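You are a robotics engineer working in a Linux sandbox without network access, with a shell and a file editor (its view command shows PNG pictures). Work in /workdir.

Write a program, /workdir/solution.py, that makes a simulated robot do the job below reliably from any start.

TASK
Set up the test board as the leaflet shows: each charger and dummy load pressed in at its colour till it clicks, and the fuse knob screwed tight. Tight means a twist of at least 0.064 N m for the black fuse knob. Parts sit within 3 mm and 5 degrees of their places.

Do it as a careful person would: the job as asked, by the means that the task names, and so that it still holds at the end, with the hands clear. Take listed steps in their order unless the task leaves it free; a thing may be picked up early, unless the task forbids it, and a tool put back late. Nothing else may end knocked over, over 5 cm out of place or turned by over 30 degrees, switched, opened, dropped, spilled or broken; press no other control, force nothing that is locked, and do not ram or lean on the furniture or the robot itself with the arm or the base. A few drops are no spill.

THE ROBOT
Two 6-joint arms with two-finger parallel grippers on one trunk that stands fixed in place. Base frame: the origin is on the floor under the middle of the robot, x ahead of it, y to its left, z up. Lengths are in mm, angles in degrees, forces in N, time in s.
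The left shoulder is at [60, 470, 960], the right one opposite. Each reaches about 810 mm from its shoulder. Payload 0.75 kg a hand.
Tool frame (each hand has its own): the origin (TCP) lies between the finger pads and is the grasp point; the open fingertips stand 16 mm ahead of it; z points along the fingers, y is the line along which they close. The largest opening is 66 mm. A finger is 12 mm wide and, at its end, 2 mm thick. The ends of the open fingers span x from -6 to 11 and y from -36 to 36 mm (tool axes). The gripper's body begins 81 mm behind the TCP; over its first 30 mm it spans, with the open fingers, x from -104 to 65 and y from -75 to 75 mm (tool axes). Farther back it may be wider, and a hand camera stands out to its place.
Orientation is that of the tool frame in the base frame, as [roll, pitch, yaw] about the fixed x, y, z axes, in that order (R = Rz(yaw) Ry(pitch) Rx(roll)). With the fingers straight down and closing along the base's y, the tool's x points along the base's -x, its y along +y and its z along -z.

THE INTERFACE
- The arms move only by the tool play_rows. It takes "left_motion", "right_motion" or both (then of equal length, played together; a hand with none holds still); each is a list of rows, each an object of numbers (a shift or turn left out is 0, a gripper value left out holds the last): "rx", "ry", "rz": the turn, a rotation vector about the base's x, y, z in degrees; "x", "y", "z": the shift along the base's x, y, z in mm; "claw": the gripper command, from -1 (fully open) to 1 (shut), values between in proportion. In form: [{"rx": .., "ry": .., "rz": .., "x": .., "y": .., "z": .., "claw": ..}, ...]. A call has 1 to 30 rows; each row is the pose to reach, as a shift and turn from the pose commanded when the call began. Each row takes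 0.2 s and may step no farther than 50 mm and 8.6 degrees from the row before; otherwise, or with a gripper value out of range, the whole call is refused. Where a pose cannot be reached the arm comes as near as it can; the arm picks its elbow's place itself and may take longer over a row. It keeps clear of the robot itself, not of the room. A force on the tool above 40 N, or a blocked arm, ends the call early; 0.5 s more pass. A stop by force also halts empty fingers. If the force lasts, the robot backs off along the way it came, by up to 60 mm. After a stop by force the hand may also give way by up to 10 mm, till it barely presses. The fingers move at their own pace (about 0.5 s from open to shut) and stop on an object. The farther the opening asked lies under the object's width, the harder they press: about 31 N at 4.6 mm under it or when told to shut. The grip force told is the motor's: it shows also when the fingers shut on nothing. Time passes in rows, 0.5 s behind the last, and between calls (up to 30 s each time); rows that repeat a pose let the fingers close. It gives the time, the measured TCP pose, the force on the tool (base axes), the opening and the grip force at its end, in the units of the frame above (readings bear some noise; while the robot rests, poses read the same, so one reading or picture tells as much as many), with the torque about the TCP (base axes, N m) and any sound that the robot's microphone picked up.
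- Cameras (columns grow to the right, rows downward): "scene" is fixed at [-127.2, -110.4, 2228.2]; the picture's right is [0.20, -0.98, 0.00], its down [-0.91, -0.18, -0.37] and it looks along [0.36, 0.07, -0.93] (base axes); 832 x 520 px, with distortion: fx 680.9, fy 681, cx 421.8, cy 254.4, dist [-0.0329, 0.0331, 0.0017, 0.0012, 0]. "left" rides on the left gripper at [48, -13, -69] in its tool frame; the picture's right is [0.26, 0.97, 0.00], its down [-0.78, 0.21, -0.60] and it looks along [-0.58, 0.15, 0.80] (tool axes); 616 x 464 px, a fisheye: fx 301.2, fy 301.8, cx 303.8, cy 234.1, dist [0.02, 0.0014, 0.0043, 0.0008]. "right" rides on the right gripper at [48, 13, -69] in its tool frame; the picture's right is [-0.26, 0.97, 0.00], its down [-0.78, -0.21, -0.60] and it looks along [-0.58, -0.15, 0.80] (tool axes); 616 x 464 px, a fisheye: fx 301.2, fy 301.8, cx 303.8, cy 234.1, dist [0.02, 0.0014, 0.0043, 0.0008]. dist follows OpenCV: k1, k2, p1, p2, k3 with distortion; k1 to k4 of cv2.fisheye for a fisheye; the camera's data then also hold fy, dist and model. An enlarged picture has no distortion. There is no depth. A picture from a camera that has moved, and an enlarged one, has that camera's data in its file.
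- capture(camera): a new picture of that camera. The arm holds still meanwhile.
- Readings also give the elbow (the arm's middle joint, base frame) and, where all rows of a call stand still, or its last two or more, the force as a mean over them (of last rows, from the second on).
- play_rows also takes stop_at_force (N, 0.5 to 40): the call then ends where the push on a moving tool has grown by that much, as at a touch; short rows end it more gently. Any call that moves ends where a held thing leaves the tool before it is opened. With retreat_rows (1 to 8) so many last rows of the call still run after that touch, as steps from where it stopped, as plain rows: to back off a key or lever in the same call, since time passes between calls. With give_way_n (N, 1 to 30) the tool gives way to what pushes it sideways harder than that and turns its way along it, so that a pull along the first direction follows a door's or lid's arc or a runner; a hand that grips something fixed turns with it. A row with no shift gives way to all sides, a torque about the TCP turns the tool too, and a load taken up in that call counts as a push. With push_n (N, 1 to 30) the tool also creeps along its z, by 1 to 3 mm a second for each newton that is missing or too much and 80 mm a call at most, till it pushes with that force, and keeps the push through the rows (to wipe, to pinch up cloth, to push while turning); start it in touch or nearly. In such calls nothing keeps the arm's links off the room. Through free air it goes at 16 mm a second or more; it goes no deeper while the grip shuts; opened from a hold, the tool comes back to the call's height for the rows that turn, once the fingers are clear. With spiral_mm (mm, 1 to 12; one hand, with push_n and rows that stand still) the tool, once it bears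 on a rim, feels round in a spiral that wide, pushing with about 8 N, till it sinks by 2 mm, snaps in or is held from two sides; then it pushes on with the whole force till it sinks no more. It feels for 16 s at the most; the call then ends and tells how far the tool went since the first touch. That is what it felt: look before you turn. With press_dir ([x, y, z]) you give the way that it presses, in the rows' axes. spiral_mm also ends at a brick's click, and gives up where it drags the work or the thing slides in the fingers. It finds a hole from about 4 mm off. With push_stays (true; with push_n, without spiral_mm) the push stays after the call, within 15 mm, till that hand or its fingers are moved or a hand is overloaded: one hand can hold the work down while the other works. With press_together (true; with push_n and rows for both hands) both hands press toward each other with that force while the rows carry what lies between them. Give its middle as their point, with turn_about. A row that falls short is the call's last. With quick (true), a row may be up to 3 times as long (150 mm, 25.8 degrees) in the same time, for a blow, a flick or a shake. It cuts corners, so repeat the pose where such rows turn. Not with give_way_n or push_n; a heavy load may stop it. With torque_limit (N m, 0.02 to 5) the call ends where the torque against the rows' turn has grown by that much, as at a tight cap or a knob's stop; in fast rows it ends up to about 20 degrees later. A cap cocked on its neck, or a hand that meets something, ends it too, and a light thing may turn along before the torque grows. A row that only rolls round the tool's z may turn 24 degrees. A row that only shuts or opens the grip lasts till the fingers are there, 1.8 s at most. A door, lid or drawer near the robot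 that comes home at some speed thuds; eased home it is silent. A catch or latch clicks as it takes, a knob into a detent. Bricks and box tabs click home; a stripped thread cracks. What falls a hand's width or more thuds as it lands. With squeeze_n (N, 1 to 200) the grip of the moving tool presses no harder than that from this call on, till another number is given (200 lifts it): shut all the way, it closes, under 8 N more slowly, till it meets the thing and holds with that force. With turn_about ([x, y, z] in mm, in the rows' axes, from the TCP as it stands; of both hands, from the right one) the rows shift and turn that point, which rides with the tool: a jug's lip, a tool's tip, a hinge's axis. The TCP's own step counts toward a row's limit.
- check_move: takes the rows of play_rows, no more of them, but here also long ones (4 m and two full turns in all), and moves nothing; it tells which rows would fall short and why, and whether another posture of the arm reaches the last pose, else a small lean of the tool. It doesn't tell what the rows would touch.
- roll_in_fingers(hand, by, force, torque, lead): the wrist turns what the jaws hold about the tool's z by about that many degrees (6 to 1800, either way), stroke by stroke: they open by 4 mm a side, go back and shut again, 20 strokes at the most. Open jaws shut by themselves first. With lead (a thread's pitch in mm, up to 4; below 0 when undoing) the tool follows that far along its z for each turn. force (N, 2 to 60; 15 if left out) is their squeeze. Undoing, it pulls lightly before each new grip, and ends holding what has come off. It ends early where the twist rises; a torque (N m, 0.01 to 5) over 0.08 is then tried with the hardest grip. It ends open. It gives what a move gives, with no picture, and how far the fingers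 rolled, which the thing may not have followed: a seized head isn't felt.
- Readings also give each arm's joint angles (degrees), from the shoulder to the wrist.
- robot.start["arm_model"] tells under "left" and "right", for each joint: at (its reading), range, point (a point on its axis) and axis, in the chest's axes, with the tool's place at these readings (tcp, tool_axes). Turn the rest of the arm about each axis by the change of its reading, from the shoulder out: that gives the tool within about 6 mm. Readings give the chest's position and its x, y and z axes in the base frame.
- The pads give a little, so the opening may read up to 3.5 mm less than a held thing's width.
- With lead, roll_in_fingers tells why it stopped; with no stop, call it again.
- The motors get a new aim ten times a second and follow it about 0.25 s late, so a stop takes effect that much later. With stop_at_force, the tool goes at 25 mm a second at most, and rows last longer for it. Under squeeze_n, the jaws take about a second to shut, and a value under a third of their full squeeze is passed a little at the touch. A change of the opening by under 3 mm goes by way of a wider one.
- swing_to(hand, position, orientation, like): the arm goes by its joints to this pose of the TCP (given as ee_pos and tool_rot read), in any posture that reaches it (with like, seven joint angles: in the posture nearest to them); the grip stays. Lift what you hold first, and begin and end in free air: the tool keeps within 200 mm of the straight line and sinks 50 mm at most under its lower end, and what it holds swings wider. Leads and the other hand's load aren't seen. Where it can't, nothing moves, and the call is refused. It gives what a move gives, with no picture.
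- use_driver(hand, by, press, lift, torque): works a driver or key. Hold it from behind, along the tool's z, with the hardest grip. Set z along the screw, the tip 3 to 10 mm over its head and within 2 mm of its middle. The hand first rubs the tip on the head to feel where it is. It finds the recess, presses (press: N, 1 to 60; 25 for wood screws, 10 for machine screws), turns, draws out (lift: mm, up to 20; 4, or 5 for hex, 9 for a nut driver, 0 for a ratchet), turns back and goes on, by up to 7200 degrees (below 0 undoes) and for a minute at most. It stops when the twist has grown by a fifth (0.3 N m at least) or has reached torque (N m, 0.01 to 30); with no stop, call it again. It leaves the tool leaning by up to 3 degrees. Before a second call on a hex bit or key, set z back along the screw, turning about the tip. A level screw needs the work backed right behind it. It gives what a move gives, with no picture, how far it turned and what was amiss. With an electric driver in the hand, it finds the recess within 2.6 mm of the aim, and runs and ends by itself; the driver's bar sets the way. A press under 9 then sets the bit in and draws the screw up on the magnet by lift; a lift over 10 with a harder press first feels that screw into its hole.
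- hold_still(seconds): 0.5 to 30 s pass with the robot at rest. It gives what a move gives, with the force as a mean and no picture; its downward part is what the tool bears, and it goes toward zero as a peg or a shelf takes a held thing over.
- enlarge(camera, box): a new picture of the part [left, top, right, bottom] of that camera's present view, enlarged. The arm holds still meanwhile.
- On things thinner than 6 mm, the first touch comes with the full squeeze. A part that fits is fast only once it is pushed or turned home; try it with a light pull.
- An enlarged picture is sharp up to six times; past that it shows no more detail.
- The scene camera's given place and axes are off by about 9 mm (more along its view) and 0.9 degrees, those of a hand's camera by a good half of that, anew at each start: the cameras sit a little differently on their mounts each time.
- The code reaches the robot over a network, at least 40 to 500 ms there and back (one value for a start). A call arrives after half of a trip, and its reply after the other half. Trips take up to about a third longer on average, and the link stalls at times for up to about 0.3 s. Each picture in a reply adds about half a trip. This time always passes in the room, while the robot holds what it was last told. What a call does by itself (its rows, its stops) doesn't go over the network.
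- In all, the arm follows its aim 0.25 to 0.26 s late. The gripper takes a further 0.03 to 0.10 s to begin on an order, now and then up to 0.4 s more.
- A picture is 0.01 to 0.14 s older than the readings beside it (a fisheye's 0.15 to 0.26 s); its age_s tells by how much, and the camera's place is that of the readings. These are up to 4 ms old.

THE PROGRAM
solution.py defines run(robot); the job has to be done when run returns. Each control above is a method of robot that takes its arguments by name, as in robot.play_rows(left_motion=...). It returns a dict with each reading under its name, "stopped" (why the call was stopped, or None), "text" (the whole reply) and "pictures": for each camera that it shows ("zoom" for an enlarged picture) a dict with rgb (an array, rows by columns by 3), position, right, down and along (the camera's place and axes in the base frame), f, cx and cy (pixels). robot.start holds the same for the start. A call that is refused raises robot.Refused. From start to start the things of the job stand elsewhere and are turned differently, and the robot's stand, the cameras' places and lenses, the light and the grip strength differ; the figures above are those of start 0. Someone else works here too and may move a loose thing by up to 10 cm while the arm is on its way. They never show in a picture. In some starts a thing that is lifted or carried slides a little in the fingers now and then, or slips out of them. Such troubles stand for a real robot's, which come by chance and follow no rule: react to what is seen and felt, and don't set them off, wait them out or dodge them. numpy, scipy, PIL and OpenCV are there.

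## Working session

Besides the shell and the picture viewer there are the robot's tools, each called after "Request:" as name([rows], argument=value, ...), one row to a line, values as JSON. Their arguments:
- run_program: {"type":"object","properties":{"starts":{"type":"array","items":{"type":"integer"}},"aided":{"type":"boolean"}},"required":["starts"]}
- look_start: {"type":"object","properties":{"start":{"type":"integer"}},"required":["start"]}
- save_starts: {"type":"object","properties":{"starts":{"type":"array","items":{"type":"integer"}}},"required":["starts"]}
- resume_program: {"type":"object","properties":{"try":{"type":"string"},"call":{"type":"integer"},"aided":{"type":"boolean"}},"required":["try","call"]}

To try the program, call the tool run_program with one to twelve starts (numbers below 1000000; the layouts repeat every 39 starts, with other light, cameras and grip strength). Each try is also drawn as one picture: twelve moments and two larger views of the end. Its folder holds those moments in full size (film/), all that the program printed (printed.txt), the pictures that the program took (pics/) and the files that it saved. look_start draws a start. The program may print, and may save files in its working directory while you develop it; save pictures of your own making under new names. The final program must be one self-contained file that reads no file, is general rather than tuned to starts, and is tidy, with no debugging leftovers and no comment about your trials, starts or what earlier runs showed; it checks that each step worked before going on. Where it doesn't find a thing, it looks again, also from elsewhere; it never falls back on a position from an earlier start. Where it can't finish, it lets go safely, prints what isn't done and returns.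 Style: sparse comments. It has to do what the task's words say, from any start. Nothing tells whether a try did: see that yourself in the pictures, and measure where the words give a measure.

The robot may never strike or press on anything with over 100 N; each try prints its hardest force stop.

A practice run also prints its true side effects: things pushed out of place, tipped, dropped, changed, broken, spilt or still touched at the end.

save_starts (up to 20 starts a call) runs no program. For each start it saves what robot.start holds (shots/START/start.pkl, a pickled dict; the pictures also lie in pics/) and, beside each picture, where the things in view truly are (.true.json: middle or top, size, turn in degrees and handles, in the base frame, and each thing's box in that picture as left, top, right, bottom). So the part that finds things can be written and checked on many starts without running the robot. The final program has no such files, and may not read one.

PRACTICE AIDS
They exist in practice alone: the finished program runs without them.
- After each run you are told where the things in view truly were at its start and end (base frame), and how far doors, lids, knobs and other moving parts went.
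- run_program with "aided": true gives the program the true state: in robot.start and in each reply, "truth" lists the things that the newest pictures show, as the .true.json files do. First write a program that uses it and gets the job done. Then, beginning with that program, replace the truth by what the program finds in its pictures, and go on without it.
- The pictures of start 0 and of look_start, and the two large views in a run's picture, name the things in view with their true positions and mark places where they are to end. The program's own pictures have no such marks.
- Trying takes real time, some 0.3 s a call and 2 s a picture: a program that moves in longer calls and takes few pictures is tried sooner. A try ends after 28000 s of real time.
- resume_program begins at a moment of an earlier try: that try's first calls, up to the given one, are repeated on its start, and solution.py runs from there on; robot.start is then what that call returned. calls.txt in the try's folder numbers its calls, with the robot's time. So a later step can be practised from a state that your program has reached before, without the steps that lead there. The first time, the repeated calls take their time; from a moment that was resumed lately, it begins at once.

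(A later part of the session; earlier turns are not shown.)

```bash
cd /workdir/dev; cat src/g_plan.py src/h_tow.py src/i_survey.py
```

```text
# ---------------------------------------------------------------- grasps

GAPS = (14.0, 8.0)              # how much wider than the part the fingers open
LEANS = (0, 12, 24, 34, 41, 48, 55, 70, 90, 110, 125, 135, 143)     # of the hand against the part's axis
SPOTS = {CHARGER: [(28, 3), (34, 5), (21, 4), (38, 6), (13, 4), (7, 5)],        # where the pads touch: how high, and how far aside
         LOAD: [(23, 1), (26, 4), (29, 2)], KNOB: [(10, 0), (12.5, 3), (6, 2)]}
STEEPEST = 56                   # the most that the hand leans at the board


def rate(arm, tools, spans, relief):
    """How good it is to bring the hand down to tool poses around things of these spans, and how far to open it."""
    tilt = np.degrees(np.arccos(np.clip(-tools[..., 2, 2], -1, 1)))
    able = (tilt < 64) & (np.abs(tools[..., 2, 1]) < 0.22)
    slack, opening, merit = np.zeros(able.shape), np.zeros(able.shape), np.full(able.shape, -np.inf)
    slack[able] = np.minimum(arm.slack(tools[able]), arm.slack(pose(Z * 45) @ tools[able]) + 2)
    for span, (rank, extra) in itertools.product(np.unique(spans), enumerate(GAPS)):
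        index = np.nonzero((slack > 1) & (spans == span) & (merit < 2 - rank) & (span + extra < OPEN + 3))
        room = relief.room(tools[index], hand_points(span + extra))
        value = np.where(room > 0, np.interp(room, (2, 4, 6, 10), (0, 1.6, 2.3, 2.8)) - 0.9 * rank, -np.inf)
        opening[index] = np.where(value > merit[index], min(span + extra, OPEN), opening[index])
        merit[index] = np.maximum(value, merit[index])
    return merit + np.interp(slack, (1, 6, 16), (0, 1.5, 2.5)) - (tilt / 42) ** 2, opening


class Grasps:
    """The ways to hold a kind of part. Those that don't fit the board serve to move the part to a better place."""

    def __init__(self, kind, random=None):
        """With a random generator, the grasps that don't fit the board are varied a little."""
        self.kind, self.random, found = kind, random, []
        for axis, lean, flip in itertools.product([X, Y][:1 if kind is KNOB else 2], LEANS, (1, -1)):
            for rank, (height, aside) in enumerate(SPOTS[kind]):
                point = Z * height + np.cross(axis, Z) * aside * (lean > 20)
                nearest = lean > 30 and rank in ((0, 1) if lean < 120 else (0, len(SPOTS[kind]) - 1))
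                for skew in (0, -12, 12, -22, 22, -32, 32) if nearest else (0,):
                    fits = lean < STEEPEST and height > kind.height * 0.45 and not skew
                    found.append(self.entry(axis * flip, rot(axis * lean) @ -Z, point, skew, fits, lean, 0.35 * rank + abs(skew) / 9))
        if kind is CHARGER:
            for lean, flip, aside, skew in itertools.product((0, -20, 20, -35, 35, -42, 42, -48, 48), (1, -1), (0, -8, 8), (0, -15, 15)):
                point = np.array([aside, 9 + abs(lean) / 18, kind.height / 2])
                found.append(self.entry(Z * flip, rot(Z * lean) @ -Y, point, skew, False, 90, 2 + abs(aside) / 12 + abs(skew) / 9))
        self.held, self.taking, self.width, self.span, self.fits, self.lean, self.quality = map(np.array, zip(*found))
        self.holding = np.linalg.inv(self.held)
        self.turns = np.array([pose(R=spin(2, yaw)) for yaw in range(0, 360, 15 if kind is KNOB else 180)])

    def entry(self, y, z, point, skew, fits, lean, flaw):
        """A skewed hand turns the lying part as the fingers close."""
        if self.random is not None and not fits:
            z, skew = rot(y * self.random.uniform(-6, 6)) @ z, skew + self.random.uniform(-6, 6)
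            point = point + np.cross(y, self.random.uniform(-2, 2, 3))
        R = np.array([np.cross(y, z), y, z]).T
        tool = pose(point - R @ PAD, R)
        taking = turned(tool, skew * (Y if y[2] else np.cross(y, Z)), point)
        width, span = (2 * np.abs(apply(inv(T), self.kind.body)[:, 1]).max() for T in (tool, taking))
        hides_stem = fits and tool[2, 0] > 0.05
        return inv(tool), taking, round(width), round(span), fits, lean, 0.6 - 3 * hides_stem - flaw

    def merits(self, arm, T, relief, wanted, taking=False, near=None):
        """For each wanted grasp of a part at T: the merit, tool pose and opening of the best way to apply it."""
        chosen = np.nonzero(wanted)[0]
        tools = T @ self.turns @ (self.taking if taking else self.holding)[chosen, None]
        merit, opening = rate(arm, tools, (self.span if taking else self.width)[chosen, None], relief)
        if near is not None:
            merit -= 1.5 * norm(norm(tools[..., :3, :3] - near[:3, :3]))
        out = np.full(len(wanted), -np.inf), np.zeros((len(wanted), 4, 4)), np.zeros(len(wanted))
        for whole, values in zip(out, (merit, tools, opening)):
            whole[chosen] = values[np.arange(len(chosen)), merit.argmax(1)]
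        return out


@dataclass
class Plan:
    """How to take a part; onward rates each grasp for what follows, which may be a stopover on the bench."""
    merit: float
    arm: Arm = None
    grasp: int = 0
    tool: np.ndarray = None
    opening: float = 0.0
    onward: np.ndarray = None
    stopover: np.ndarray = None


def levelled(part):
    """The pose of a part that rests flat, freed of its small errors in tilt and height, and the latter error."""
    T, k = part.T, np.abs(part.T[2, :3]).argmax()
    if abs(T[2, k]) > 0.997:
        T = turned(T, turn_onto(T[:3, k] * np.sign(T[2, k]), Z), apply(T, part.kind.middle))
    low = apply(T, part.kind.hull)[:, 2].min() - TABLE
    error = Z * low * (abs(low) < 4 and not part.sunk)
    return shifted(T, -error), error


class Planner:
    """Chooses grasps for one part among the things as they stand."""

    def __init__(self, bench, arms, part, near=None):
        self.bench, self.arms, self.part, self.grasps = bench, arms, part, bench.grasps[part.kind]
        self.relief = Relief(bench.heights([part]), above=1.5)
        T, self.error = levelled(part)
        self.picks = {arm: self.grasps.merits(arm, T, self.relief, self.grasps.lean >= 0, True, near) for arm in arms}

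    def seats(self, arm):
        return self.grasps.merits(arm, self.bench.board @ self.part.seat, self.relief, self.grasps.fits)[0]

    def best(self, arm, onward, stopover=None):
        merit, tools, openings = self.picks[arm]
        total = merit + onward + self.grasps.quality - self.bench.misses.get((self.part, arm), 0)
        k = total.argmax()
        return Plan(total[k], arm, k, shifted(tools[k], self.error), openings[k], onward, stopover)

    def direct(self):
        return max((self.best(arm, self.seats(arm)) for arm in self.arms), key=lambda plan: plan.merit)

    def stopovers(self, random, count, upright=False):
        """Poses in which the part would rest well clear of everything else."""
        kind = self.part.kind
        free = ndimage.distance_transform_edt(self.relief.layers[..., 0] < TABLE + 4) * CELL
        free[(GRID[..., 0] < 280) | (GRID[..., 0] > 640) | (np.abs(GRID[..., 1]) > 480)] = 0
        spots = GRID[free >= min(60, free.max() - 8)]
        for spot in spots[random.integers(len(spots), size=count)]:
            axis = Z if upright else Y if kind is not KNOB and random.random() < 0.3 else X
            R = spin(2, random.uniform(0, 360)) @ rot(90 * axis)
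            yield pose(spot - R @ kind.middle + Z * (R[2] @ kind.middle - (kind.hull @ R[2]).min()), R)

    def indirect(self, random, count=160):
        """The best way to lay the part down so that it can then be taken to the board."""
        grasps, plans = self.grasps, [Plan(-np.inf)]
        seats = {arm: self.seats(arm) for arm in self.arms}
        for T in self.stopovers(random, count // 3 if self.part.kind is KNOB else count):
            later = max((grasps.merits(arm, T, self.relief, seats[arm] > -np.inf)[0] + seats[arm] + grasps.quality).max()
                        for arm in self.arms)
            for arm in self.arms if later > -np.inf else []:
                laying = grasps.merits(arm, T, self.relief, self.picks[arm][0] > -np.inf)[0]
                plans.append(self.best(arm, laying + 1.5 * later, T))
        return max(plans, key=lambda plan: plan.merit)

    def target(self, arm, poses):
        """The best of the poses for the part as the arm now holds it, with the opening to let go of it; or None."""
        poses = (np.array(poses)[:, None] @ self.grasps.turns).reshape(-1, 4, 4)
        tools = poses @ inv(arm.held)
        merit, opening = rate(arm, tools, np.array(arm.span), self.relief)
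        k = np.argmax(merit - 0.5 * norm(norm(tools[:, :3, :3] - arm.tool[:3, :3])))
        return (poses[k], opening[k]) if merit[k] > -np.inf else None


def screwing_tools(turns):
    """Upright tool poses over the knob, in the board's frame; at no turn the hand's taller side faces the loads."""
    return np.array([pose(FUSE + Z * 21, spin(2, turn) @ rot(X * 180)) for turn in turns])

# ---------------------------------------------------------------- moving the board

BOARD_RIM = rectangle((0, 0, 0), BOARD_HALF, 0, 16)[:, :3]
HANDLES = {"red": 5, "green": 4, "white": 2}        # the chargers that can tow the board, and how well
FEET = 172.0                    # from the board's middle to the feet at either end
MOST_TWIST = 8.0                # N m that towing may ask of an arm's waist


def towed(boards, handle, points):
    """The board's poses when a point of it is drawn a short way; the feet at the other end trail behind."""
    feet = -X * FEET * np.sign(handle[0])
    yaw = heading(points - (boards @ np.r_[feet, 1])[..., :3]) - heading(handle - feet)
    return board_pose(np.concatenate([(points - spin(2, yaw) @ handle)[..., :2], yaw[..., None]], -1))


def towing_force(boards, handle, way):
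    """Roughly what it takes to draw that point along the directions way."""
    axis = boards[..., :3, 0]
    along = (way * axis).sum(-1, keepdims=True)
    return 4200 / (FEET + abs(handle[0])) * (way - along * axis) + 11 * (along + np.tanh(3 * along)) * axis


@dataclass
class Tow:
    """A way to move the board; hold is the tool's pose in the board's frame, and route the way of the charger."""
    cost: float
    part: Part = None
    arm: Arm = None
    hold: np.ndarray = None
    route: np.ndarray = None


class Placing:
    """Judges places of the board by how well the arms could do the remaining work there."""

    def __init__(self, bench, arms, parts):
        self.bench, self.arms, self.parts = bench, arms, parts
        self.needs = [self.ways(part) for part in parts]
        self.screwing = screwing_tools((-40, -20, 0, 20, 40))
        heights = bench.heights(["board"] + bench.mounted())
        self.relief, self.free = Relief(heights, (10,), 8), ndimage.distance_transform_edt(heights < TABLE + 3) * CELL

    def holds(self, part, usable, neighbours):
        """The tool poses, in the board's frame, that hold a seated part and keep clear of its neighbours."""
        grasps, board = self.bench.grasps[part.kind], self.bench.board
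        heights = np.zeros(GRID.shape[:2], np.float32)
        for other in sorted(neighbours, key=lambda other: other.seat[2, 3]):
            body = apply(board @ other.seat, other.kind.body)
            heights[footprint(body)] = body[:, 2].max()
        k = np.unique(np.c_[grasps.width, grasps.lean, grasps.held[:, 1, :2].round()][usable], axis=0, return_index=True)[1]
        tools = part.seat @ grasps.turns[::3 if part.kind is KNOB else 1, None] @ grasps.holding[usable][k]
        clear = np.zeros(tools.shape[:2], bool)
        for j, width in enumerate(grasps.width[usable][k]):
            clear[:, j] = Relief(heights, (2,)).room(board @ tools[:, j], hand_points(width + GAPS[1])) > 0
        return tools[clear]

    def ways(self, part):
        """How the part could be brought to its seat, as (arm, tool poses, added cost)."""
        grasps, found = self.bench.grasps[part.kind], []
        cleared = copy.copy(self.bench)
        cleared.parts = [other for other in self.bench.parts if other.done or not other.sunk]
        picks = Planner(cleared, self.arms, part).picks
        neighbours = [other for other in self.bench.parts[:5 if part.kind is CHARGER else 10] if other is not part]
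        laid = (grasps.lean > 35) & (grasps.lean < 50) & (grasps.width == 2 * part.kind.half[0])
        for arm in self.arms:
            for usable, cost in ((picks[arm][0] > 0.5, 0), (laid, 4 if part.kind is CHARGER else 9)):
                found.append((arm, self.holds(part, usable & grasps.fits, neighbours), cost))
        return sorted((way for way in found if len(way[1])), key=lambda way: way[2])

    def costs(self, boards):
        def cost(slack):
            return 0.25 * np.clip(11 - slack, 0, None) + (slack < 4) * (20 + 0.5 * (4 - slack))
        total = np.min([cost(np.sort(arm.slack(boards[:, None] @ self.screwing))[:, 2]) for arm in self.arms], 0) * 2
        for part, ways in zip(self.parts, self.needs):
            best = np.full(len(boards), 500.0)
            for arm, tools, extra in ways:
                open_ = best > extra
                best[open_] = np.minimum(best[open_], extra + cost(arm.slack(boards[open_, None] @ tools).max(1)))
            beside = (np.linalg.inv(boards) @ np.r_[apply(part.T, part.kind.middle), 1])[:, :2]
            total += best + np.interp(norm(np.clip(np.abs(beside) - BOARD_HALF, 0, None)), (40, 150), (1 if part.sunk else 3 + 8 * part.failures, 0))
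        return total

    def routes(self, handle, random, count=500, steps=30, step=15.0):
        """Ways with one bend for a point of the board: directions, board poses, and how far the board has room."""
        first, bend, corner = random.uniform((-180, -110, 0), (180, 110, 16), (count, 3)).T[..., None]
        ways = spin(2, first + bend * (np.arange(steps) > corner))[..., 0]
        boards = [np.tile(self.bench.board, (count, 1, 1))]
        for k in range(1, steps):
            boards.append(towed(boards[-1], handle, (boards[-1] @ np.r_[handle, 1])[:, :3] + step * ways[:, k]))
        boards = np.stack(boards, 1)
        room = self.free[cells(BOARD_RIM @ np.swapaxes(boards[..., :3, :3], -1, -2) + boards[..., None, :3, 3])]
        return ways, boards, np.minimum.accumulate(np.all(room >= np.minimum(room[0, 0] - 2, 18), -1), 1)

    def best_tow(self, part, random, cost):
        """The best way to tow the board by a mounted charger, if it brings the cost below the given one."""
        handle, grasps = SOCKETS[part.colour], self.bench.grasps[CHARGER]
        holds = self.holds(part, grasps.fits & (grasps.width == 2 * CHARGER.half[0]), [p for p in self.bench.mounted() if p is not part])
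        ways, boards, roomy = self.routes(handle, random)
        points = (boards @ np.r_[handle, 1])[..., :3]
        slack = np.zeros((len(self.arms),) + roomy.shape + (len(holds),))
        for own, arm in zip(slack, self.arms):
            twist = np.abs(np.cross(points - shoulder(arm.side), towing_force(boards, handle, ways))[..., 2]) / 1000
            able = np.minimum.accumulate(roomy & (twist < MOST_TWIST), 1)
            own[able] = np.minimum(arm.slack(boards[able][:, None] @ holds), arm.slack(pose(Z * 50) @ self.bench.board @ holds) + 4)
        slack = np.minimum.accumulate(slack, 2)
        route, end = np.nonzero(slack.max((0, 3), initial=0)[:, 2:].T > 4)[::-1]
        if not len(route):
            return Tow(cost)
        places = np.c_[points[route, end + 2, :2] / 20, heading(boards[route, end + 2, :3, 0]) / 4].round()
        distinct = np.unique(places, axis=0, return_index=True)[1]
        route, end = route[distinct], end[distinct] + 2
        costs = self.costs(boards[route, end]) + 5 + 0.15 * end
        for k in [k for k in np.argsort(costs)[:40] if costs[k] < cost]:
            own = slack[:, route[k], end[k]]
            merit = np.where(own > 4, np.minimum(own, 12) - 10 * holds[:, 2, 2], 0)
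            for side, hold in zip(*np.unravel_index(np.argsort(-merit, None)[:min(4, np.sum(own > 4))], own.shape)):
                if self.relief.room(boards[route[k], :end[k] + 1] @ holds[hold], hand_points(44)).min() > 0:
                    return Tow(costs[k], part, self.arms[side], holds[hold], points[route[k], :end[k] + 1])
        return Tow(cost)

    def search(self, random):
        """The best tow, or None if the board lies well enough."""
        best = Tow(self.costs(self.bench.board[None])[0])
        trace('cost now', best.cost)
        for part in self.bench.mounted():
            if part.kind is CHARGER and part.colour in HANDLES and best.cost > 7:
                best = min(best, self.best_tow(part, random, best.cost), key=lambda tow: tow.cost)
        return best if best.part else None

# ---------------------------------------------------------------- moving about and looking

OVERVIEWS = [(460, 130), (520, 410), (460, -30), (520, -310)]
SEARCHES = [(340, -380), (620, -100), (620, 200), (340, 380), (330, 0)]
WORKPLACE = (np.abs(GRID[..., 0] - 480) < 250) & (np.abs(GRID[..., 1] - 60) < 530)


def patch(centre, half, n=7):
    """A square grid of points around a centre."""
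    steps = np.linspace(-half, half, n)
    return np.array([(x, y, 0) for x in steps for y in steps]) + centre


class Surveyor:
    """Moves the arms about and keeps track of what is on the bench."""

    def __init__(self, robot):
        self.arms = [Arm(robot, side) for side in SIDES]
        self.bench = Bench()
        self.random = np.random.default_rng(1)

    def ways_up(self, arm, q):
        """Ways from joint positions into freer air, each as (straight part, further positions)."""
        T = arm.tool_at(q)
        hub = np.r_[q[0], 0, 100, 0, 75, q[5]]
        ways = [([q], []), ([q], [hub])]
        for rise in (40, 90, 150):
            path = np.vstack([q, arm.straight(shifted(T, Z * rise), 22, T)])
            if 16 < path[:, 2].min() and path[:, 2].max() < 155 and path[:, 4].min() > 7 and np.abs(np.diff(path, axis=0)).max() < 25:
                ways += [(list(path) + [path[-1]], more) for more in ([], [hub])]
        return ways

    def travel(self, arm, goal, width=None):
        """Takes an arm to joint positions on a way that keeps clear of everything; the other arm makes room."""
        for other in self.arms:
            if other is not arm and norm(other.q - PARKED) > 8 and np.any(goal != PARKED):
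                self.park(other)
        relief = Relief(self.bench.heights([arm.part]), (4, 10, 20), 10)
        points, options = arm.outline(max(arm.width, width or 0)), []
        for (up, out), (down, back) in itertools.product(self.ways_up(arm, arm.q), self.ways_up(arm, goal)):
            stops = [up[-1]] + out + back + [down[-1]]
            middle = [q for a, b in zip(stops, stops[1:]) for q in np.linspace(a, b, int(np.abs((b - a) * PACE).max()) + 2)[1:]]
            options.append((up[1:] + middle + down[-2::-1], middle))
        best = np.inf, None
        for path, middle in sorted(options, key=lambda option: len(option[0])):
            if len(path) - 2.5 * relief.margins[-1] < best[0]:
                room = relief.room(arm.tool_at(np.array(middle)), points).min()
                best = min(best, (len(path) - 2.5 * room if room else np.inf, path), key=lambda option: option[0])
        if best[1] is None:
            raise Trouble("there is no clear way for the " + arm.side + " arm")
        arm.go(best[1], width=width)
        if arm.adrift:
            arm.anchor()

    def park(self, arm):
        self.travel(arm, PARKED)

    def viewpoints(self, arm, points, distance, lowest):
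        """Clear and reachable tool poses that face the points, with the share of them that each shows."""
        n, draw, target = 2500, self.random.uniform, points.mean(0)
        T = np.tile(np.eye(4), (n, 1, 1))
        T[:, :3, :3] = tool_axes(heading(target - shoulder(arm.side)) + draw(-80, 80, n), draw(-20, 40, n), draw(-130, 130, n))
        aim = unit(Z + draw(0.3, 1.6, (n, 1)) * arm.camera[:3, 2])
        T[:, :3, 3] = target - np.einsum("nij,nj->ni", T[:, :3, :3], arm.camera[:3, 3] + aim * draw(*distance, (n, 1)))
        T = T[(arm.slack(T) > 6) & (T[:, 2, 3] > lowest) & (T[:, 1, 3] < 500)]
        T = T[Relief(self.bench.heights([arm.part]), (30,), 30).room(T, arm.outline(OPEN)) > 0]
        if not len(T):
            raise Trouble("there is no place to look from")
        return T, arm.sight(T, points, OPEN if arm.part is None else arm.width)

    def overlook(self, arm, points, distance, lowest=880, slant=0):
        """A picture of the points from straight above, or at a slant from any side, which gets round glare."""
        T, shown = self.viewpoints(arm, points, distance, lowest)
        steep = unit((T @ arm.camera)[:, :3, 3] - points.mean(0)) @ (spin(2, self.random.uniform(0, 360)) @ unit(Z + X * slant))
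        best = np.argmax(shown + 1.5 * steep - np.abs(arm.joints(T) - arm.q).max(1) / 900)
        self.travel(arm, arm.joints(T[best]), OPEN if arm.part is None else None)
        return arm.look(points)

    def nearest(self, point):
        holding = [arm for arm in self.arms if arm.part is not None]
        return min(holding or self.arms, key=lambda arm: norm(point - shoulder(arm.side)))

    def overview(self, centre, half=240):
        centre = np.r_[centre[:2], TABLE]
        return self.overlook(self.nearest(centre), patch(centre, half), (half * 1.1 + 165, half * 1.1 + 295), 820 + half)

    def sight_board(self, arm, count):
        """Looks at the board from postures that differ as much as can be."""
        points = apply(self.bench.board, BOARD_BOX * (1.15, 1.6, 1))
        T, shown = self.viewpoints(arm, apply(self.bench.board, BOARD_EDGES[::12, :3]), (230, 350), 940)
        Q = arm.joints(T[shown >= np.quantile(shown, 0.6)])
        chosen, found = [np.argmax(norm(Q - Q.mean(0)))], []
        while len(chosen) < count + 3:
            chosen.append(np.argmax(np.min([norm((Q - Q[k]) * (2, 1.5, 1, 1.5, 1.5, 0.7)) for k in chosen], 0)))
        for k in sorted(chosen[:count], key=lambda k: Q[k, 5]) + chosen[count:]:
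            if len(found) < count:
                self.travel(arm, Q[k], OPEN)
                view = arm.look(points)
                fit = search_board(view, place_of(self.bench.board), sigma=(30, 30, 15, 5, 5, 5))
                if fit.share > 0.7 and fit.count > 200:
                    view.white = arm.white = white_of(view, fit.T)
                    found.append((view, inv(view.T) @ fit.T))
        if len(found) < 3:
            raise Trouble("the board could not be seen well")
        return found

    def prepare(self):
        """Finds the board, learns from it how the arms and their cameras truly stand, and finds everything else."""
        bench, sightings = self.bench, []
        for arm in self.arms:
            arm.anchor()
        views = [self.overview(centre) for centre in OVERVIEWS]
        fit = max((search_board(view, sigma=(40, 40, 15, 4, 4, 10)) for view in views), key=Fit.merit)
        if fit.share < 0.6:
            raise Trouble("the board was not found")
        bench.board = board_pose(place_of(fit.T))
        for arm in self.arms[::-1]:
            sightings += self.sight_board(arm, 5)
        bench.board = board_pose(calibrate(self.arms, sightings, place_of(bench.board)))
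        for view in views + [view for view, _ in sightings]:
            view.arm.place(view)
            view.white, view.masks = view.arm.white, None
        bench.observe(views)
        for view, _ in sightings:
            bench.note_bare(view)
        for _ in range(4):
            unseen = cv2.blur((WORKPLACE & ~bench.seen).astype(np.float32), (60, 60))
            if unseen.max() > 0.2:
                bench.observe([self.overview(GRID[np.unravel_index(unseen.argmax(), unseen.shape)], 150)])

    def find_board(self):
        """Looks at the board anew, first around the place where it should be; returns the view."""
        bench = self.bench
        for attempt in range(4):
            points = apply(bench.board, BOARD_BOX * ((1.3, 3, 1) if attempt else (1.15, 1.9, 1)))
            view = self.overlook(self.nearest(bench.board[:3, 3] + Y * 60 * (-1) ** attempt * attempt), points, (300, 420), 950)
            fit = search_board(view, place_of(bench.board) if attempt < 2 else None, sigma=(40, 40, 1, 0.4, 0.4, 12))
            seen = copy.copy(view)
            for part in bench.mounted():
                view.hide(apply(fit.T @ part.seat, part.kind.body))
            fit = fit_board(view, fit.T, sigma=(10, 10, 1, 0.4, 0.4, 3))
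            if fit.share > 0.7 and fit.count > 130:
                bench.set_board(board_pose(place_of(fit.T)))
                bench.note_bare(view)
                return seen
        raise Trouble("the board was not found")

    def inspect(self, part, slant):
        """Takes a close look at how a part rests where it seems to be."""
        middle = apply(part.T, part.kind.middle)
        view = self.overlook(self.nearest(middle), patch(middle, 55), (200, 330), 890, slant)
        self.bench.confirm(view, part)
        self.bench.note_bare(view)

    def seated(self, part, view=None):
        """Whether the part shows in its seat, in the given view or in any of some closer ones."""
        part.T = self.bench.board @ part.seat
        points = apply(part.T, corners(part.kind.low - 30, part.kind.high + 30))
        closer = (self.overlook(self.nearest(part.T[:3, 3]), points, (220, 340), 950, slant) for slant in (0.6, 0.8, 0.6))
        return any(self.bench.shows(view, part) for view in itertools.chain([view] * (view is not None), closer))

    def find(self, part):
        """Makes sure of a part's pose: follows its leads, and looks for more near its last place and all over the bench."""
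        places = [] if part.T is None else [(part.T[:3, 3], 170), (part.T[:3, 3], 240)]
        places += [(np.array(centre) + self.random.normal(0, 30, 2), 220) for centre in OVERVIEWS + SEARCHES]
        slants = itertools.cycle((0, 0.6, 0.6))
        while not part.sure:
            if part.leads:
                part.T = part.leads.pop(0)
                self.inspect(part, next(slants))
            elif places:
                centre, half = places.pop(0)
                self.bench.observe([self.overview(np.clip(centre[:2], (330, -450), (640, 480)), half)])
            elif self.seated(part):
                part.done = part.sure = part.sunk = True
            else:
                part.T, part.astray, part.failures = None, True, part.failures + 2
                raise Trouble("the " + part.name + " was not found")
```

```bash
cd /workdir/dev; cat src/j_job.py; cat x_trace.py x_drop.py
```

```text
# ---------------------------------------------------------------- the job

PATIENCE = 12                   # failures allowed for each part
AIMS = (0, 0, 1.3, -1.3)        # how far aside to aim, try by try with one grasp
MOST_TOWS = 8
FUSE_LENGTH = 11.0              # of the knob's stem, up to its thread
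THREAD = 4.0                    # how far the knob sinks as it is screwed in
FULL_TURN = 720                 # the degrees that this takes at least
TIGHT = 0.075                   # N m over the twist of the free-running knob; 0.064 is asked for
KNOB_SQUEEZE = 12               # so light that the fingers slip on the knob once it is well tight
PUSHES = {CHARGER: (13, 25), LOAD: (9, 21), KNOB: (4, 4)}       # N, at least and at most
FINGERTIP = np.array([5.0, 0, 16.5])


class Job(Surveyor):
    def __init__(self, robot):
        super().__init__(robot)
        self.tows, self.placed_for, self.current = 0, None, None
        self.screwed, self.twists, self.tight = 0, [], False

    # The board

    def haul(self, arm, handle, route):
        """Draws the gripped board along a route, leading the soft joints by as much force as it proves to need."""
        bench = self.bench
        hold, extra, stride, clicks = inv(bench.board) @ arm.tool, -Z * 3, 10, arm.clicks
        for _ in range(len(route) // 2 + 8):
            here = apply(bench.board, handle)
            length = min(stride, norm(route[-1] - here))
            if length < 6:
                return
            ahead = route[norm(route - here).argmin():]
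            way = unit(next((point for point in ahead[1:] if norm(point - here) > stride), route[-1]) - here)
            boards = towed(bench.board, handle, here + np.linspace(0, length, int(length / 5) + 2)[:, None] * way)
            path, commands = arm.joints(boards @ hold), []
            for q, board in zip(path, boards):
                strain = arm.strain(towing_force(board, handle, way) + extra, apply(board @ hold, PAD), q)
                commands.append(q + strain + arm.lead(q, np.clip(10 * unit(path[-1] - path[0]) + strain / 2, -1, 1)))
            ramp = np.linspace(arm.command, commands[0], int(np.abs(commands[0] - arm.command).max() / 1.5) + 2)[1:]
            stopped, pad = arm.play(list(ramp) + commands[1:] + commands[-1:]), apply(arm.tool, PAD)
            miss = (apply(boards[-1] @ hold, PAD) - pad) * (1, 1, 0)
            bench.set_board(towed(bench.board, handle, here + way * length - miss))
            trace('haul', place_of(bench.board), miss, extra, arm.command - arm.q, arm.width)
            if stopped or not 31 < arm.width < 40:
                raise Trouble("the board does not follow")
            if arm.clicks < clicks:
                return
            give = arm.jacobian(arm.q, pad)[:2] @ np.array([arm.strain(axis, pad) for axis in (X, Y)]).T
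            extra[:2] = np.clip(extra[:2] + 0.7 * np.linalg.solve(give + 0.5 * np.eye(2), miss[:2]), -10, 10)
            stride = 40 if miss @ way < 0.6 * length else 10

    def reseat(self, arm, back):
        """Presses the gripped charger down and back upright, since towing pries it up a little."""
        arm.relax()
        self.press(arm, apply(arm.tool, PAD), (18, 26), arm.clicks + self.unlatched(), 0.5 * back - Z)

    def place_board(self, parts):
        """Tows the board by a mounted charger, if need be, to where the arms can do the work on these parts."""
        while self.tows < MOST_TOWS and any(part.colour in HANDLES for part in self.bench.mounted()):
            tow = Placing(self.bench, self.arms, parts).search(self.random)
            if tow is None:
                return
            arm, tool, width = tow.arm, self.bench.board @ tow.hold, 2 * CHARGER.half[0]
            trace('tow', tow.cost, tow.part.name, arm.side, len(tow.route), tow.route[0], tow.route[-1], tow.hold[2, 2])
            self.tows += 1
            try:
                self.travel(arm, arm.joints(shifted(tool, Z * 70)), width + GAPS[1] + 2)
                self.take(arm, tow.part, tool, width + GAPS[1] + 2, [width])
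                try:
                    self.haul(arm, SOCKETS[tow.part.colour], tow.route)
                    self.reseat(arm, unit(tow.route[-2] - tow.route[-1]))
                finally:
                    arm.let_go(width + GAPS[1] + 2)
            except Trouble as trouble:
                print("Towing failed:", trouble)
                self.recover()
            trace('expected', place_of(self.bench.board))
            self.find_board()
            trace('found', place_of(self.bench.board))

    # Taking and laying down

    def take(self, arm, part, tool, opening, widths):
        """Lowers the fingers from above a tool pose and closes them on the part, which should be of a width between these."""
        above = shifted(tool, Z * 32)
        arm.move(shifted(tool, Z * max(arm.tool[2, 3] - tool[2, 3] - 4, 44)), width=opening)
        arm.move(above, 10)
        arm.settle(above, within=(1.2, 3))
        arm.move(shifted(tool, Z * 2), 6)
        miss = arm.settle(tool, tries=5)
        if miss > 2.8:
            raise Trouble("the fingers did not get down around the " + part.name)
        arm.grip(0)
        trace('gripped', part.name, arm.side, miss, arm.width, widths, arm.q)
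        if not min(widths) - 4.5 < arm.width < max(widths) + 2:
            arm.grip(opening)
            raise Trouble("the fingers did not close on the " + part.name)

    def fetch(self, part, plan):
        """Looks from above the grasp and takes the part; returns the plan used, or None if the part has been moved."""
        bench, arm, grasps = self.bench, plan.arm, self.bench.grasps[part.kind]
        back = plan.tool[:3, 2] * (-1, -1, 0)
        shifts = np.array([Z * rise + back * away for rise in (50, 70, 95, 125) for away in (0, 35, 70, 110)])
        looks = np.array([shifted(plan.tool, shift) for shift in shifts])
        clear = (Relief(bench.heights(), (4,), 6).room(looks, hand_points(OPEN)) > 0) & (arm.slack(looks) > 0)
        merit = arm.sight(looks, apply(part.T, shell(part.kind.low - 6, part.kind.high + 6, 8))) + 2 * clear - norm(shifts) / 600
        misses = bench.misses.setdefault((part, arm), np.zeros(len(grasps.lean)))
        misses[plan.grasp] += 1
        self.travel(arm, arm.joints(looks[np.argmax(merit + self.random.normal(0, 0.06 * part.failures, len(looks)))]), OPEN)
        before = part.T
        bench.refine(arm.look(apply(part.T, corners(part.kind.low + part.kind.tip - 22, part.kind.high + 22))), part)
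        trace('refined', part.name, part.sure, gap(before, part.T))
        if not part.sure:
            raise Trouble("the " + part.name + " is no longer where it was")
        misses[plan.grasp] -= 1
        planned, plan = plan, Planner(bench, [arm], part, plan.tool).best(arm, plan.onward, plan.stopover)
        if plan.merit == -np.inf or np.any(np.array(gap(plan.tool, planned.tool)) > (20, 30)):
            return None
        misses[plan.grasp] += 1
        part.sure, part.leads = False, [part.T]
        self.take(arm, part, plan.tool, plan.opening, (grasps.width[plan.grasp], grasps.span[plan.grasp]))
        trace('plan', grasps.lean[plan.grasp], plan.merit, plan.stopover is not None)
        astray = inv(arm.tool) @ plan.tool
        astray = turned(pose((apply(astray, PAD) - PAD) * (1, 0, 1)), rotvec(astray[:3, :3]) * Y, PAD)
        arm.part, arm.held, arm.span, arm.tries = part, astray @ grasps.held[plan.grasp], round(arm.width + 1), 0
        part.held = True
        arm.lift()
        return plan

    def check_grip(self, arm):
        if arm.width < arm.span - 6:
            raise Trouble("the " + arm.part.name + " has slipped out")

    def look_at_held(self, arm, more):
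        """Finds how the part sits between the fingers, in a picture that also shows some more points."""
        part = arm.part
        view = arm.look(np.vstack([apply(arm.tool @ arm.held, corners(part.kind.low + part.kind.tip - 6, part.kind.high + 6)), more]))
        self.check_grip(arm)
        fit = fit_held(view, part, arm.tool, arm.held)
        trace('held', part.name, fit.share, fit.count, (inv(arm.tool) @ fit.T - arm.held)[:3, 3], rotvec((inv(arm.tool) @ fit.T)[:3, :3] @ arm.held[:3, :3].T))
        if fit.share > 0.45:
            arm.held = inv(arm.tool) @ fit.T
        for piece in (part.kind.body, part.kind.stem_box):
            view.hide(apply(arm.tool @ arm.held, piece), 5)
        return view

    def release(self, arm, opening):
        part, arm.part = arm.part, None
        part.T = arm.tool @ arm.held
        part.held, part.leads = False, [part.T]
        arm.let_go(opening)

    def lay_down(self, arm, stopover=None):
        part = arm.part
        planner = Planner(self.bench, [], part)
        choices = [[stopover]] * (stopover is not None) + [list(planner.stopovers(self.random, 80, up)) for up in (False, True)]
        target = next(filter(None, (planner.target(arm, poses) for poses in choices)), None)
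        if target is None:
            raise Trouble("there is no place to lay down the " + part.name)
        rest, opening = target
        tool = rest @ inv(arm.held)
        self.travel(arm, arm.joints(shifted(tool, Z * 45)))
        self.look_at_held(arm, rest[None, :3, 3])
        tool = (planner.target(arm, [rest]) or (tool @ arm.held,))[0] @ inv(arm.held)
        lowest = min(apply(tool @ arm.held, part.kind.hull)[:, 2].min(), apply(tool, hand_points(arm.span))[:, 2].min())
        arm.move(shifted(tool, Z * (TABLE + 10 - lowest)), 10)
        arm.move(shifted(tool, Z * (TABLE + 0.5 - lowest)), 4)
        self.release(arm, opening)
        self.bench.misses = {key: misses for key, misses in self.bench.misses.items() if key[0] is not part}

    # Mounting

    def find_seat(self, view, part):
        """Where the part's seat is, as seen in a close view."""
        bench = self.bench
        base = next((other for other in bench.parts if other.kind is CHARGER and other.colour == part.colour), None)
        for other in bench.mounted():
            if other is not base:
                view.hide(apply(other.T, other.kind.body), 8)
        if part.kind is LOAD:
            guesses = base.T, align(view, base, [base.T], 8)[0][1]
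            fit = max((fit_part(view, base, T, False, sigma=(4, 4, 0.8, 0.5, 0.5, 1)) for T in guesses), key=Fit.merit)
            board = fit.T @ inv(base.T) @ bench.board
        else:
            fit = max((fit_board(view, bench.board, rough, sigma=(4, 4, 0.8, 0.4, 0.4, 0.6)) for rough in (False, True)), key=Fit.merit)
            board = fit.T
        trace('seat', fit.share, fit.count, (board @ part.seat - bench.board @ part.seat)[:3, 3], rotvec(board[:3, :3] @ bench.board[:3, :3].T))
        if fit.share < 0.55 or fit.count < 25 or gap(board @ part.seat, bench.board @ part.seat)[0] > 9:
            self.find_board()
            raise Trouble("the seat of the " + part.name + " was not where it should be")
        return board @ part.seat

    def unlatched(self):
        """How many mounted plugs have come loose: each one clicks as it takes and pops as it gives way."""
        return sum(part.kind is not KNOB for part in self.bench.mounted()) - sum(arm.clicks for arm in self.arms)

    def press(self, arm, point, forces, clicks, way=-Z):
        """Presses with the least of the forces, then harder till the arm has heard so many clicks in all; tells whether it has."""
        base, ramp = arm.command.copy(), list(np.arange(0, forces[0], 2.5)[1:])
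        for force in range(forces[0], forces[1] + 1, 4):
            if arm.play([base + arm.strain(way * f, point) for f in ramp + [force] * 3]) or arm.clicks >= clicks:
                break
            ramp = []
        trace('pressed', force, arm.clicks >= clicks)
        return arm.clicks >= clicks

    def vantage(self, arm, entry, seat):
        """A tool pose over the entry from which the held part doesn't hide its seat."""
        marks = apply(seat, rectangle((0, 0, 0), (18, 12), 0, 6)[:, :3])
        shifts = np.array(list(itertools.product((0, -30, 30), (0, -20, 20, -40, 40), (25, 45, 70)))) @ self.bench.board[:3, :3].T
        ways = np.array([[shifted(entry, shift * (share, share, 1)) for shift in shifts] for share in (1, 0.66, 0.33)])
        clear = (Relief(self.bench.heights(), (6,), 8).room(ways, arm.outline(arm.width)) > 0) & (arm.slack(ways) > 0)
        return ways[0, np.argmax(np.minimum(arm.sight(ways[0], marks, arm.width), 0.7) - norm(shifts) / 160 + 2 * clear.all(0))]

    def plug_in(self, arm, seat, entry):
        """Leads the held part's stem into its hole and presses the part home."""
        part, kind, clicks = arm.part, arm.part.kind, arm.clicks
        sweep = arm.jacobian(arm.q, seat[:3, 3])[:3, 1]
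        glide, depth = sweep / sweep[2], kind.stem - THREAD * (kind is KNOB)
        aside = AIMS[arm.tries - 1] * np.cross(entry[:3, 1], Z) + self.random.normal(0, 0.1 * min(part.failures, 7), 3) * (1, 1, 0)
        hover = shifted(entry, glide * 4.5 + aside)

        def tip():
            return apply(inv(seat) @ arm.tool @ arm.held, kind.tip)

        def enter(level):
            """Passes a rim by a turn of the shoulder alone, so that no other joint's friction can spoil the aim."""
            miss = arm.settle(shifted(hover, -Z * level), apply(arm.held, kind.tip), (0.5, 2.2), 1.3, 12, glide)
            trace('hover', miss, tip(), arm.q)
            if miss > 4:
                raise Trouble("the " + part.name + " could not be lined up")
            arm.go([arm.q + np.eye(6)[1] * (tip()[2] + level + 3) / -sweep[2] * share for share in (0.3, 0.6, 1)], learn=False)
            trace('in', tip())

        def sink(level):
            arm.go(arm.straight(shifted(arm.tool, -Z * (tip()[2] + level)), 3), learn=False)
            trace('down', level, tip())

        over, above = shifted(hover, Z * max(arm.tool[2, 3] - hover[2, 3], 17)), shifted(hover, Z * 14)
        arm.go(np.vstack([arm.straight(over, 14), arm.straight(above, 14, over), arm.straight(shifted(hover, Z), 5, above)]))
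        enter(0)
        sink(min(depth, 8))
        if tip()[2] > -3 and (kind is not LOAD or norm(tip()[:2]) > 3):
            raise Trouble("the " + part.name + " did not find its hole")
        if kind is KNOB:
            enter(FUSE_LENGTH)
        if kind is not LOAD:
            sink(depth)
        clicked = self.press(arm, seat[:3, 3], PUSHES[kind], clicks + 1)
        trace('home', clicked, tip())
        self.check_grip(arm)
        if not (tip()[2] < 2.5 - depth if kind is KNOB else clicked):
            raise Trouble("the " + part.name + " did not go home")

    def insert(self, arm):
        """Puts the held part into its seat, or lays it down if it can't get there as it is held."""
        part, kind, arm.tries = arm.part, arm.part.kind, arm.tries + 1
        planner, seat, looked = Planner(self.bench, [], part), self.bench.board @ part.seat, None
        for _ in range(3):
            target = planner.target(arm, [seat])
< truncated lines 262-281 >
...d part that may have come loose."""
        top, relief = apply(part.T, Z * part.kind.height), Relief(self.bench.heights([part]), above=4)
        tools = np.array([pose(top - R @ FINGERTIP, R) for R in itertools.starmap(
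            tool_axes, itertools.product(range(0, 360, 20), range(0, 50, 8), (0, 180)))])
        merits = np.array([rate(arm, tools, np.array(-8), relief)[0] + 6 * -tools[:, 2, 2] for arm in self.arms])
        if merits.max() == -np.inf:
            raise Trouble("the " + part.name + " is out of reach")
        arm, tool = self.arms[merits.max(1).argmax()], tools[merits.max(0).argmax()]
        tool = shifted(tool, Z * (top[2] - apply(tool, hand_points(0))[:, 2].min()))
        self.travel(arm, arm.joints(shifted(tool, Z * 40)), 0)
        arm.move(shifted(tool, Z * 8), 8)
        arm.settle(shifted(tool, Z * 6), FINGERTIP)
        arm.move(tool, 3, learn=False)
        self.press(arm, top, (13, 21), arm.clicks + self.unlatched())
        arm.move(shifted(tool, Z * 50), 10, learn=False)

    def tighten(self, knob):
        """Screws the knob in by strokes of the wrist alone, till the fingers slip on it."""
        turns = np.arange(42, -43, -6)
        tools = self.bench.board @ screwing_tools(turns)
        options = []
        for arm in self.arms:
            runs = ndimage.label((arm.slack(tools) > 1.5) & (arm.slack(pose(Z * 50) @ tools) > 0))[0]
            options += [(min(np.sum(runs == k), 10), arm.slack(tools[runs == k]).mean(), arm, runs == k) for k in range(1, runs.max() + 1)]
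        count, _, arm, chosen = max(options + [(0, 0, None, None)], key=lambda option: option[:2])
        if count < 4:
            self.placed_for = None
            raise Trouble("the knob is out of reach")
        tool, stroke = tools[chosen][0], np.ptp(turns[chosen])
        self.travel(arm, arm.joints(shifted(tools[chosen][chosen.sum() // 2], Z * 55)), OPEN)
        view = arm.look(apply(knob.T, corners((-40, -40, 0), (40, 40, 18))))
        for other in self.bench.mounted():
            if other is not knob:
                view.hide(apply(other.T, other.kind.body), 8)
        fit = max((fit_part(view, knob, shifted(knob.T, Z * rise), False, sigma=(2, 2, 2, 1, 1, 1)) for rise in (0, THREAD)), key=Fit.merit)
        trace('knob', fit.share, fit.count, (fit.T - knob.T)[:3, 3], stroke, arm.side)
        if fit.share < 0.4 or norm((fit.T - knob.T)[:2, 3]) > 5:
            self.find_board()
            raise Trouble("the knob was not seen in its holder")
        tool = shifted(tool, (fit.T - knob.T)[:3, 3] * (1, 1, 0))
        arm.move(shifted(tool, Z * 50), width=38)
        arm.move(shifted(tool, Z * 24), 8)
        arm.settle(shifted(tool, Z * 22), Z * 10, (1, 3))
        arm.move(shifted(tool, Z), 6)
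        base, roll = None, np.eye(6)[5]
        try:
            for _ in range(max(FULL_TURN - self.screwed, 0) // stroke + 14):
                if base is None or gap(arm.tool, tool)[0] > 4:
                    arm.grip(38)
                    if arm.settle(tool, Z * 10, (0.7, 1.5), 1.2) > 3:
                        raise Trouble("the fingers did not get down around the knob")
                    base = arm.q + arm.lead(arm.q)
                turn = stroke if self.screwed + stroke < FULL_TURN else min(stroke, 30)
                start = base + roll * (stroke - turn) / 2
                steps = [(arm.command, 36), (start, 36), (start, 36), (start, 0), (start, 0)] + [(start + roll * turn, 0)] * 2
                if arm.play(*zip(*steps), squeeze_n=KNOB_SQUEEZE + 4 * (self.screwed > 1.4 * FULL_TURN)) or arm.width < 21:
                    break
                self.screwed += turn
                self.twists.append((self.screwed, -arm.torque @ arm.tool[:3, 2]))
                trace('stroke', self.screwed, arm.width, self.twists[-1][1], (arm.command - arm.q)[5], arm.tool[:3, 3] - tool[:3, 3])
                free, late = ([twist for turned_by, twist in self.twists if (turned_by > FULL_TURN) == after] for after in (False, True))
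                self.tight = len(late) >= 4 and np.mean(late[-4:]) > np.median(free) + TIGHT
                if self.tight:
                    break
        finally:
            arm.grip(38, squeeze_n=200)
        arm.lift()
        if not self.tight:
            raise Trouble("the knob did not get tight")

    # The order of the work

    def check_mounted(self):
        """Looks whether the topmost plug of each colour is still in its seat; any that isn't is to be mounted again."""
        view = self.find_board()
        for colour in COLOURS:
            for part in [part for part in self.bench.mounted()[::-1] if part.colour == colour]:
                if self.seated(part, view):
                    break
                print("The", part.name, "has left its seat.")
                part.done, part.sure, part.astray, part.leads = False, False, True, []
                self.arms[0].clicks += min(self.unlatched(), 0)

    def secure(self):
        """Presses the plugs home again, beginning with those nearest to the hand that was last at work."""
        hand = max(self.arms, key=lambda arm: norm(arm.q - PARKED)).tool[:3, 3]
        self.check_mounted()
        tops = {part.colour: part for part in self.bench.mounted() if part.kind is not KNOB}
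        for part in sorted(tops.values(), key=lambda part: norm(part.T[:3, 3] - hand)):
            if self.unlatched() > 0:
                self.press_home(part)
        self.arms[0].clicks += self.unlatched()

    def recover(self):
        """Brings the hands up into free air after something went wrong."""
        for arm in self.arms:
            part = arm.part
            if part is not None:
                arm.grip(0)
                part.T = arm.tool @ arm.held
                if arm.width < arm.span - 6:
                    arm.part, part.held, part.sure, part.astray, part.leads = None, False, False, True, []
                    part.T[2, 3] = TABLE
            if arm.tool[2, 3] < 900:
                start = arm.tool
                for rise in (12, 30, 55):
                    arm.follow(arm.straight(shifted(start, Z * rise), 8), learn=False)

    def advance(self, parts):
        """Takes the next step with one of the parts."""
        bench = self.bench
        for arm in self.arms:
            if arm.part is not None:
                self.current = arm.part
                return self.insert(arm) if arm.tries < len(AIMS) else self.lay_down(arm)
        waiting = [part for part in bench.parts if not part.done and part.failures < PATIENCE]
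        for self.current in sorted(waiting, key=lambda part: 0 if part.T is None else -part.T[1, 3]):
            self.find(self.current)
            if self.current.done:
                return
        self.current = max(parts, key=lambda part: -part.failures)
        stage = parts[0].kind, [part for part in bench.parts[:5] if part.done and part.colour in HANDLES]
        if self.placed_for != stage:
            self.placed_for = stage
            self.place_board(waiting)
        planners = [Planner(bench, self.arms, part) for part in parts]
        plans = [planner.direct() for planner in planners]
        if max(plan.merit for plan in plans) < 3:
            plans = [max(plan, planner.indirect(self.random), key=lambda p: p.merit - 16 * (p.stopover is not None))
                     for plan, planner in zip(plans, planners)]
        plan, self.current = max(zip(plans, parts), key=lambda pair: pair[0].merit - 3 * pair[1].failures + HANDLES.get(pair[1].colour, 0) * (pair[1].kind is CHARGER))
        if plan.merit == -np.inf:
            self.placed_for, bench.clutter, bench.ground = None, max(bench.clutter - 35, 35), None
            bench.grasps[self.current.kind] = Grasps(self.current.kind, self.random)
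            raise Trouble("there is no way to mount the " + self.current.name)
        plan = self.fetch(self.current, plan)
        if plan is None:
            self.current.failures += 0.3
        elif plan.stopover is None:
            self.insert(plan.arm)
        else:
            self.current.failures += 0.5
            self.lay_down(plan.arm, plan.stopover)

    def pending(self):
        """The parts of the leaflet's earliest step that isn't finished."""
        parts = self.bench.parts
        ready = [part for part in parts if not part.done and part.failures < PATIENCE and
                 (part.kind is not LOAD or parts[COLOURS.index(part.colour)].done)]
        return [part for part in ready if part.kind is ready[0].kind]

    def work(self):
        knob, prepared, checked, setbacks = self.bench.parts[-1], False, [], 0
        for _ in range(150):
            self.current = None
            try:
                if not prepared:
                    self.prepare()
                    prepared = True
                elif self.unlatched() > 0 and not any(arm.part for arm in self.arms):
                    self.secure()
                elif self.pending():
                    self.advance(self.pending())
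                elif knob.done and not self.tight and knob.failures < PATIENCE:
                    self.current = knob
                    if self.placed_for is None:
                        self.place_board([])
                    self.tighten(knob)
                elif checked != self.bench.mounted():
                    checked = self.bench.mounted()
                    self.check_mounted()
                else:
                    return
            except Trouble as trouble:
                print("Trying again:", trouble)
                if self.current is not None:
                    self.current.failures += 1
                elif (setbacks := setbacks + 1) > PATIENCE:
                    return
                self.recover()

    def finish(self):
        """Lays down what is still held, takes the hands away and tells how the job stands."""
        for arm in sorted(self.arms, key=lambda arm: arm.part is None):
            for _ in range(3):
                try:
                    if arm.part is not None:
                        self.lay_down(arm)
                    if norm(arm.q - PARKED) > 8:
                        self.park(arm)
                except Trouble:
                    self.recover()
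        undone = ["the " + part.name + " is not mounted" for part in self.bench.parts if not part.done]
        undone += ["the knob is not tight"] * (not self.tight)
        print("Not done: " + ", ".join(undone) if undone else "The board is set up.")


def run(robot):
    job = Job(robot)
    try:
        job.work()
    finally:
        job.finish()

import os
np.set_printoptions(precision=2,suppress=True,linewidth=250)
_log=open('trace.txt','w')
def _f(v):
    if isinstance(v,(float,np.floating)): return f'{v:.2f}'
    if isinstance(v,tuple): return '('+' '.join(map(_f,v))+')'
    return ' '.join(str(v).split())
def trace(*a): print(_calls[0],*map(_f,a),file=_log,flush=True)
_calls=[0]; _read=Arm.read
def _r(self,reply):
    _calls[0]=round(reply['time_s'])
    if reply.get('stopped'): trace('STOP',reply['stopped'])
    _read(self,reply)
Arm.read=_r
_call=Arm.call
def _c(self,control,**k):
    reply=_call(self,control,**k); h=[r for r in reply['text'].splitlines() if r.startswith('heard')]
    if h: trace('SOUND',h)
    return reply
Arm.call=_c
_rec=Job.recover
def _rc(self):
    import sys; trace('TROUBLE',sys.exc_info()[1]); _rec(self)
Job.recover=_rc

import pickle,zlib,time as _time
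_t0=_time.time(); _n=[0]
def _dump(job,name):
    robots=[a.robot for a in job.arms]; keep=[a.lens for a in job.arms]
    for a in job.arms: a.robot=None; a.lens={**a.lens,'rgb':np.zeros((464,616,3),np.uint8)}
    def plain(o): return o
    class P(pickle.Pickler):
        def persistent_id(self,o):
            if isinstance(o,Kind): return 'K'+o.name
            if isinstance(o,type) and o.__name__ in('Job','Arm','Bench','Part','View','Grasps'): return 'C'+o.__name__
    import io; b=io.BytesIO(); P(b).dump(job); open(name,'wb').write(zlib.compress(b.getvalue(),1))
    for a,r,k in zip(job.arms,robots,keep): a.robot=r; a.lens=k
def load_job(name):
    import io
    class U(pickle.Unpickler):
        def persistent_load(self,p): return globals()[p[1:].upper() if p[0]=='K' else p[1:]]
    return U(io.BytesIO(zlib.decompress(open(name,'rb').read()))).load()
_adv=Job.advance
def _a(self,parts):
    _dump(self,f'job{_calls[0]}.pkl'); trace('--- advance wall',round(_time.time()-_t0),'cpu',round(_time.process_time())); return _adv(self,parts)
Job.advance=_a
_look=Arm.look; _views=[]
def _l(self,points):
    v=_look(self,points); P=self.part
    _views.append(dict(t=_calls[0],side=self.side,q=self.q,width=self.width,T=v.T,f=v.f,centre=v.centre,white=self.white,tool=self.tool,told=v.told,held=self.held,part=P and P.name)); pickle.dump(_views,open('views.pkl','wb')); return v
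Arm.look=_l

_play=Arm.play; _plays=[]
def _p(self,commands,width=None,**k):
    import sys
    rec=dict(side=self.side,q0=self.q.copy(),c0=self.command.copy(),cs=np.array(commands),sag=self.sag.copy(),fr=self.friction.copy(),who=[sys._getframe(i).f_code.co_name for i in range(1,5)],held=self.part and self.part.name)
    out=_play(self,commands,width,**k); rec.update(t=_calls[0],q=self.q.copy(),stop=out,force=self.force,torque=self.torque,joints=_last[0][self.side+'_joint angles'] if _last[0] else None); _plays.append(rec)
    if len(_plays)%10==0: pickle.dump(_plays,open('plays.pkl','wb'))
    return out
Arm.play=_p
_last=[None]; _r2=Arm.read
def _r3(self,reply):
    _last[0]=reply if self.side+'_joint angles' in reply else None; _r2(self,reply)
Arm.read=_r3

_drops={}
def _drop(arm,how):
    if arm.part is not None and _drops.get(arm.part.name)==how:
        del _drops[arm.part.name]
        trace('DROP',arm.part.name,how,(arm.tool@arm.held)[:3,3]); print('test drop',arm.part.name,how)
        arm.grip(min(arm.span+10,66)); arm.grip(0)
        raise Trouble('the arm was stopped: test drop')
_ins=Job.insert
def _i(self,arm): _drop(arm,'lift'); return _ins(self,arm)
Job.insert=_i
_plug=Job.plug_in
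def _pl(self,arm,seat,entry): _drop(arm,'vantage'); return _plug(self,arm,seat,entry)
Job.plug_in=_pl
_go=Arm.go
def _g(self,path,**k):
    if self.part is not None and _drops.get(self.part.name)=='travel' and len(path)>9:
        _go(self,path[:int(len(path)*0.6)],**k); _drop(self,'travel')
    return _go(self,path,**k)
Arm.go=_g
_settle=Arm.settle
def _s(self,*a,**k): _drop(self,'hover'); return _settle(self,*a,**k)
Arm.settle=_s
_run=run
def run(robot):
    r=np.random.default_rng(int(abs(robot.start['left_ee_pos'][0])*10))
    others=['red','blue','yellow','green']
    _drops['white charger' if r.random()<0.6 else 'white load']=r.choice(['vantage','vantage','hover'])
    _drops['black knob']=r.choice(['vantage','travel','lift'])
    _drops[r.choice(others)+' charger']=r.choice(['vantage','travel','lift','hover'])
    _drops[r.choice(others)+' load']=r.choice(['vantage','travel','lift','hover'])
    print(_drops); _run(robot)
```

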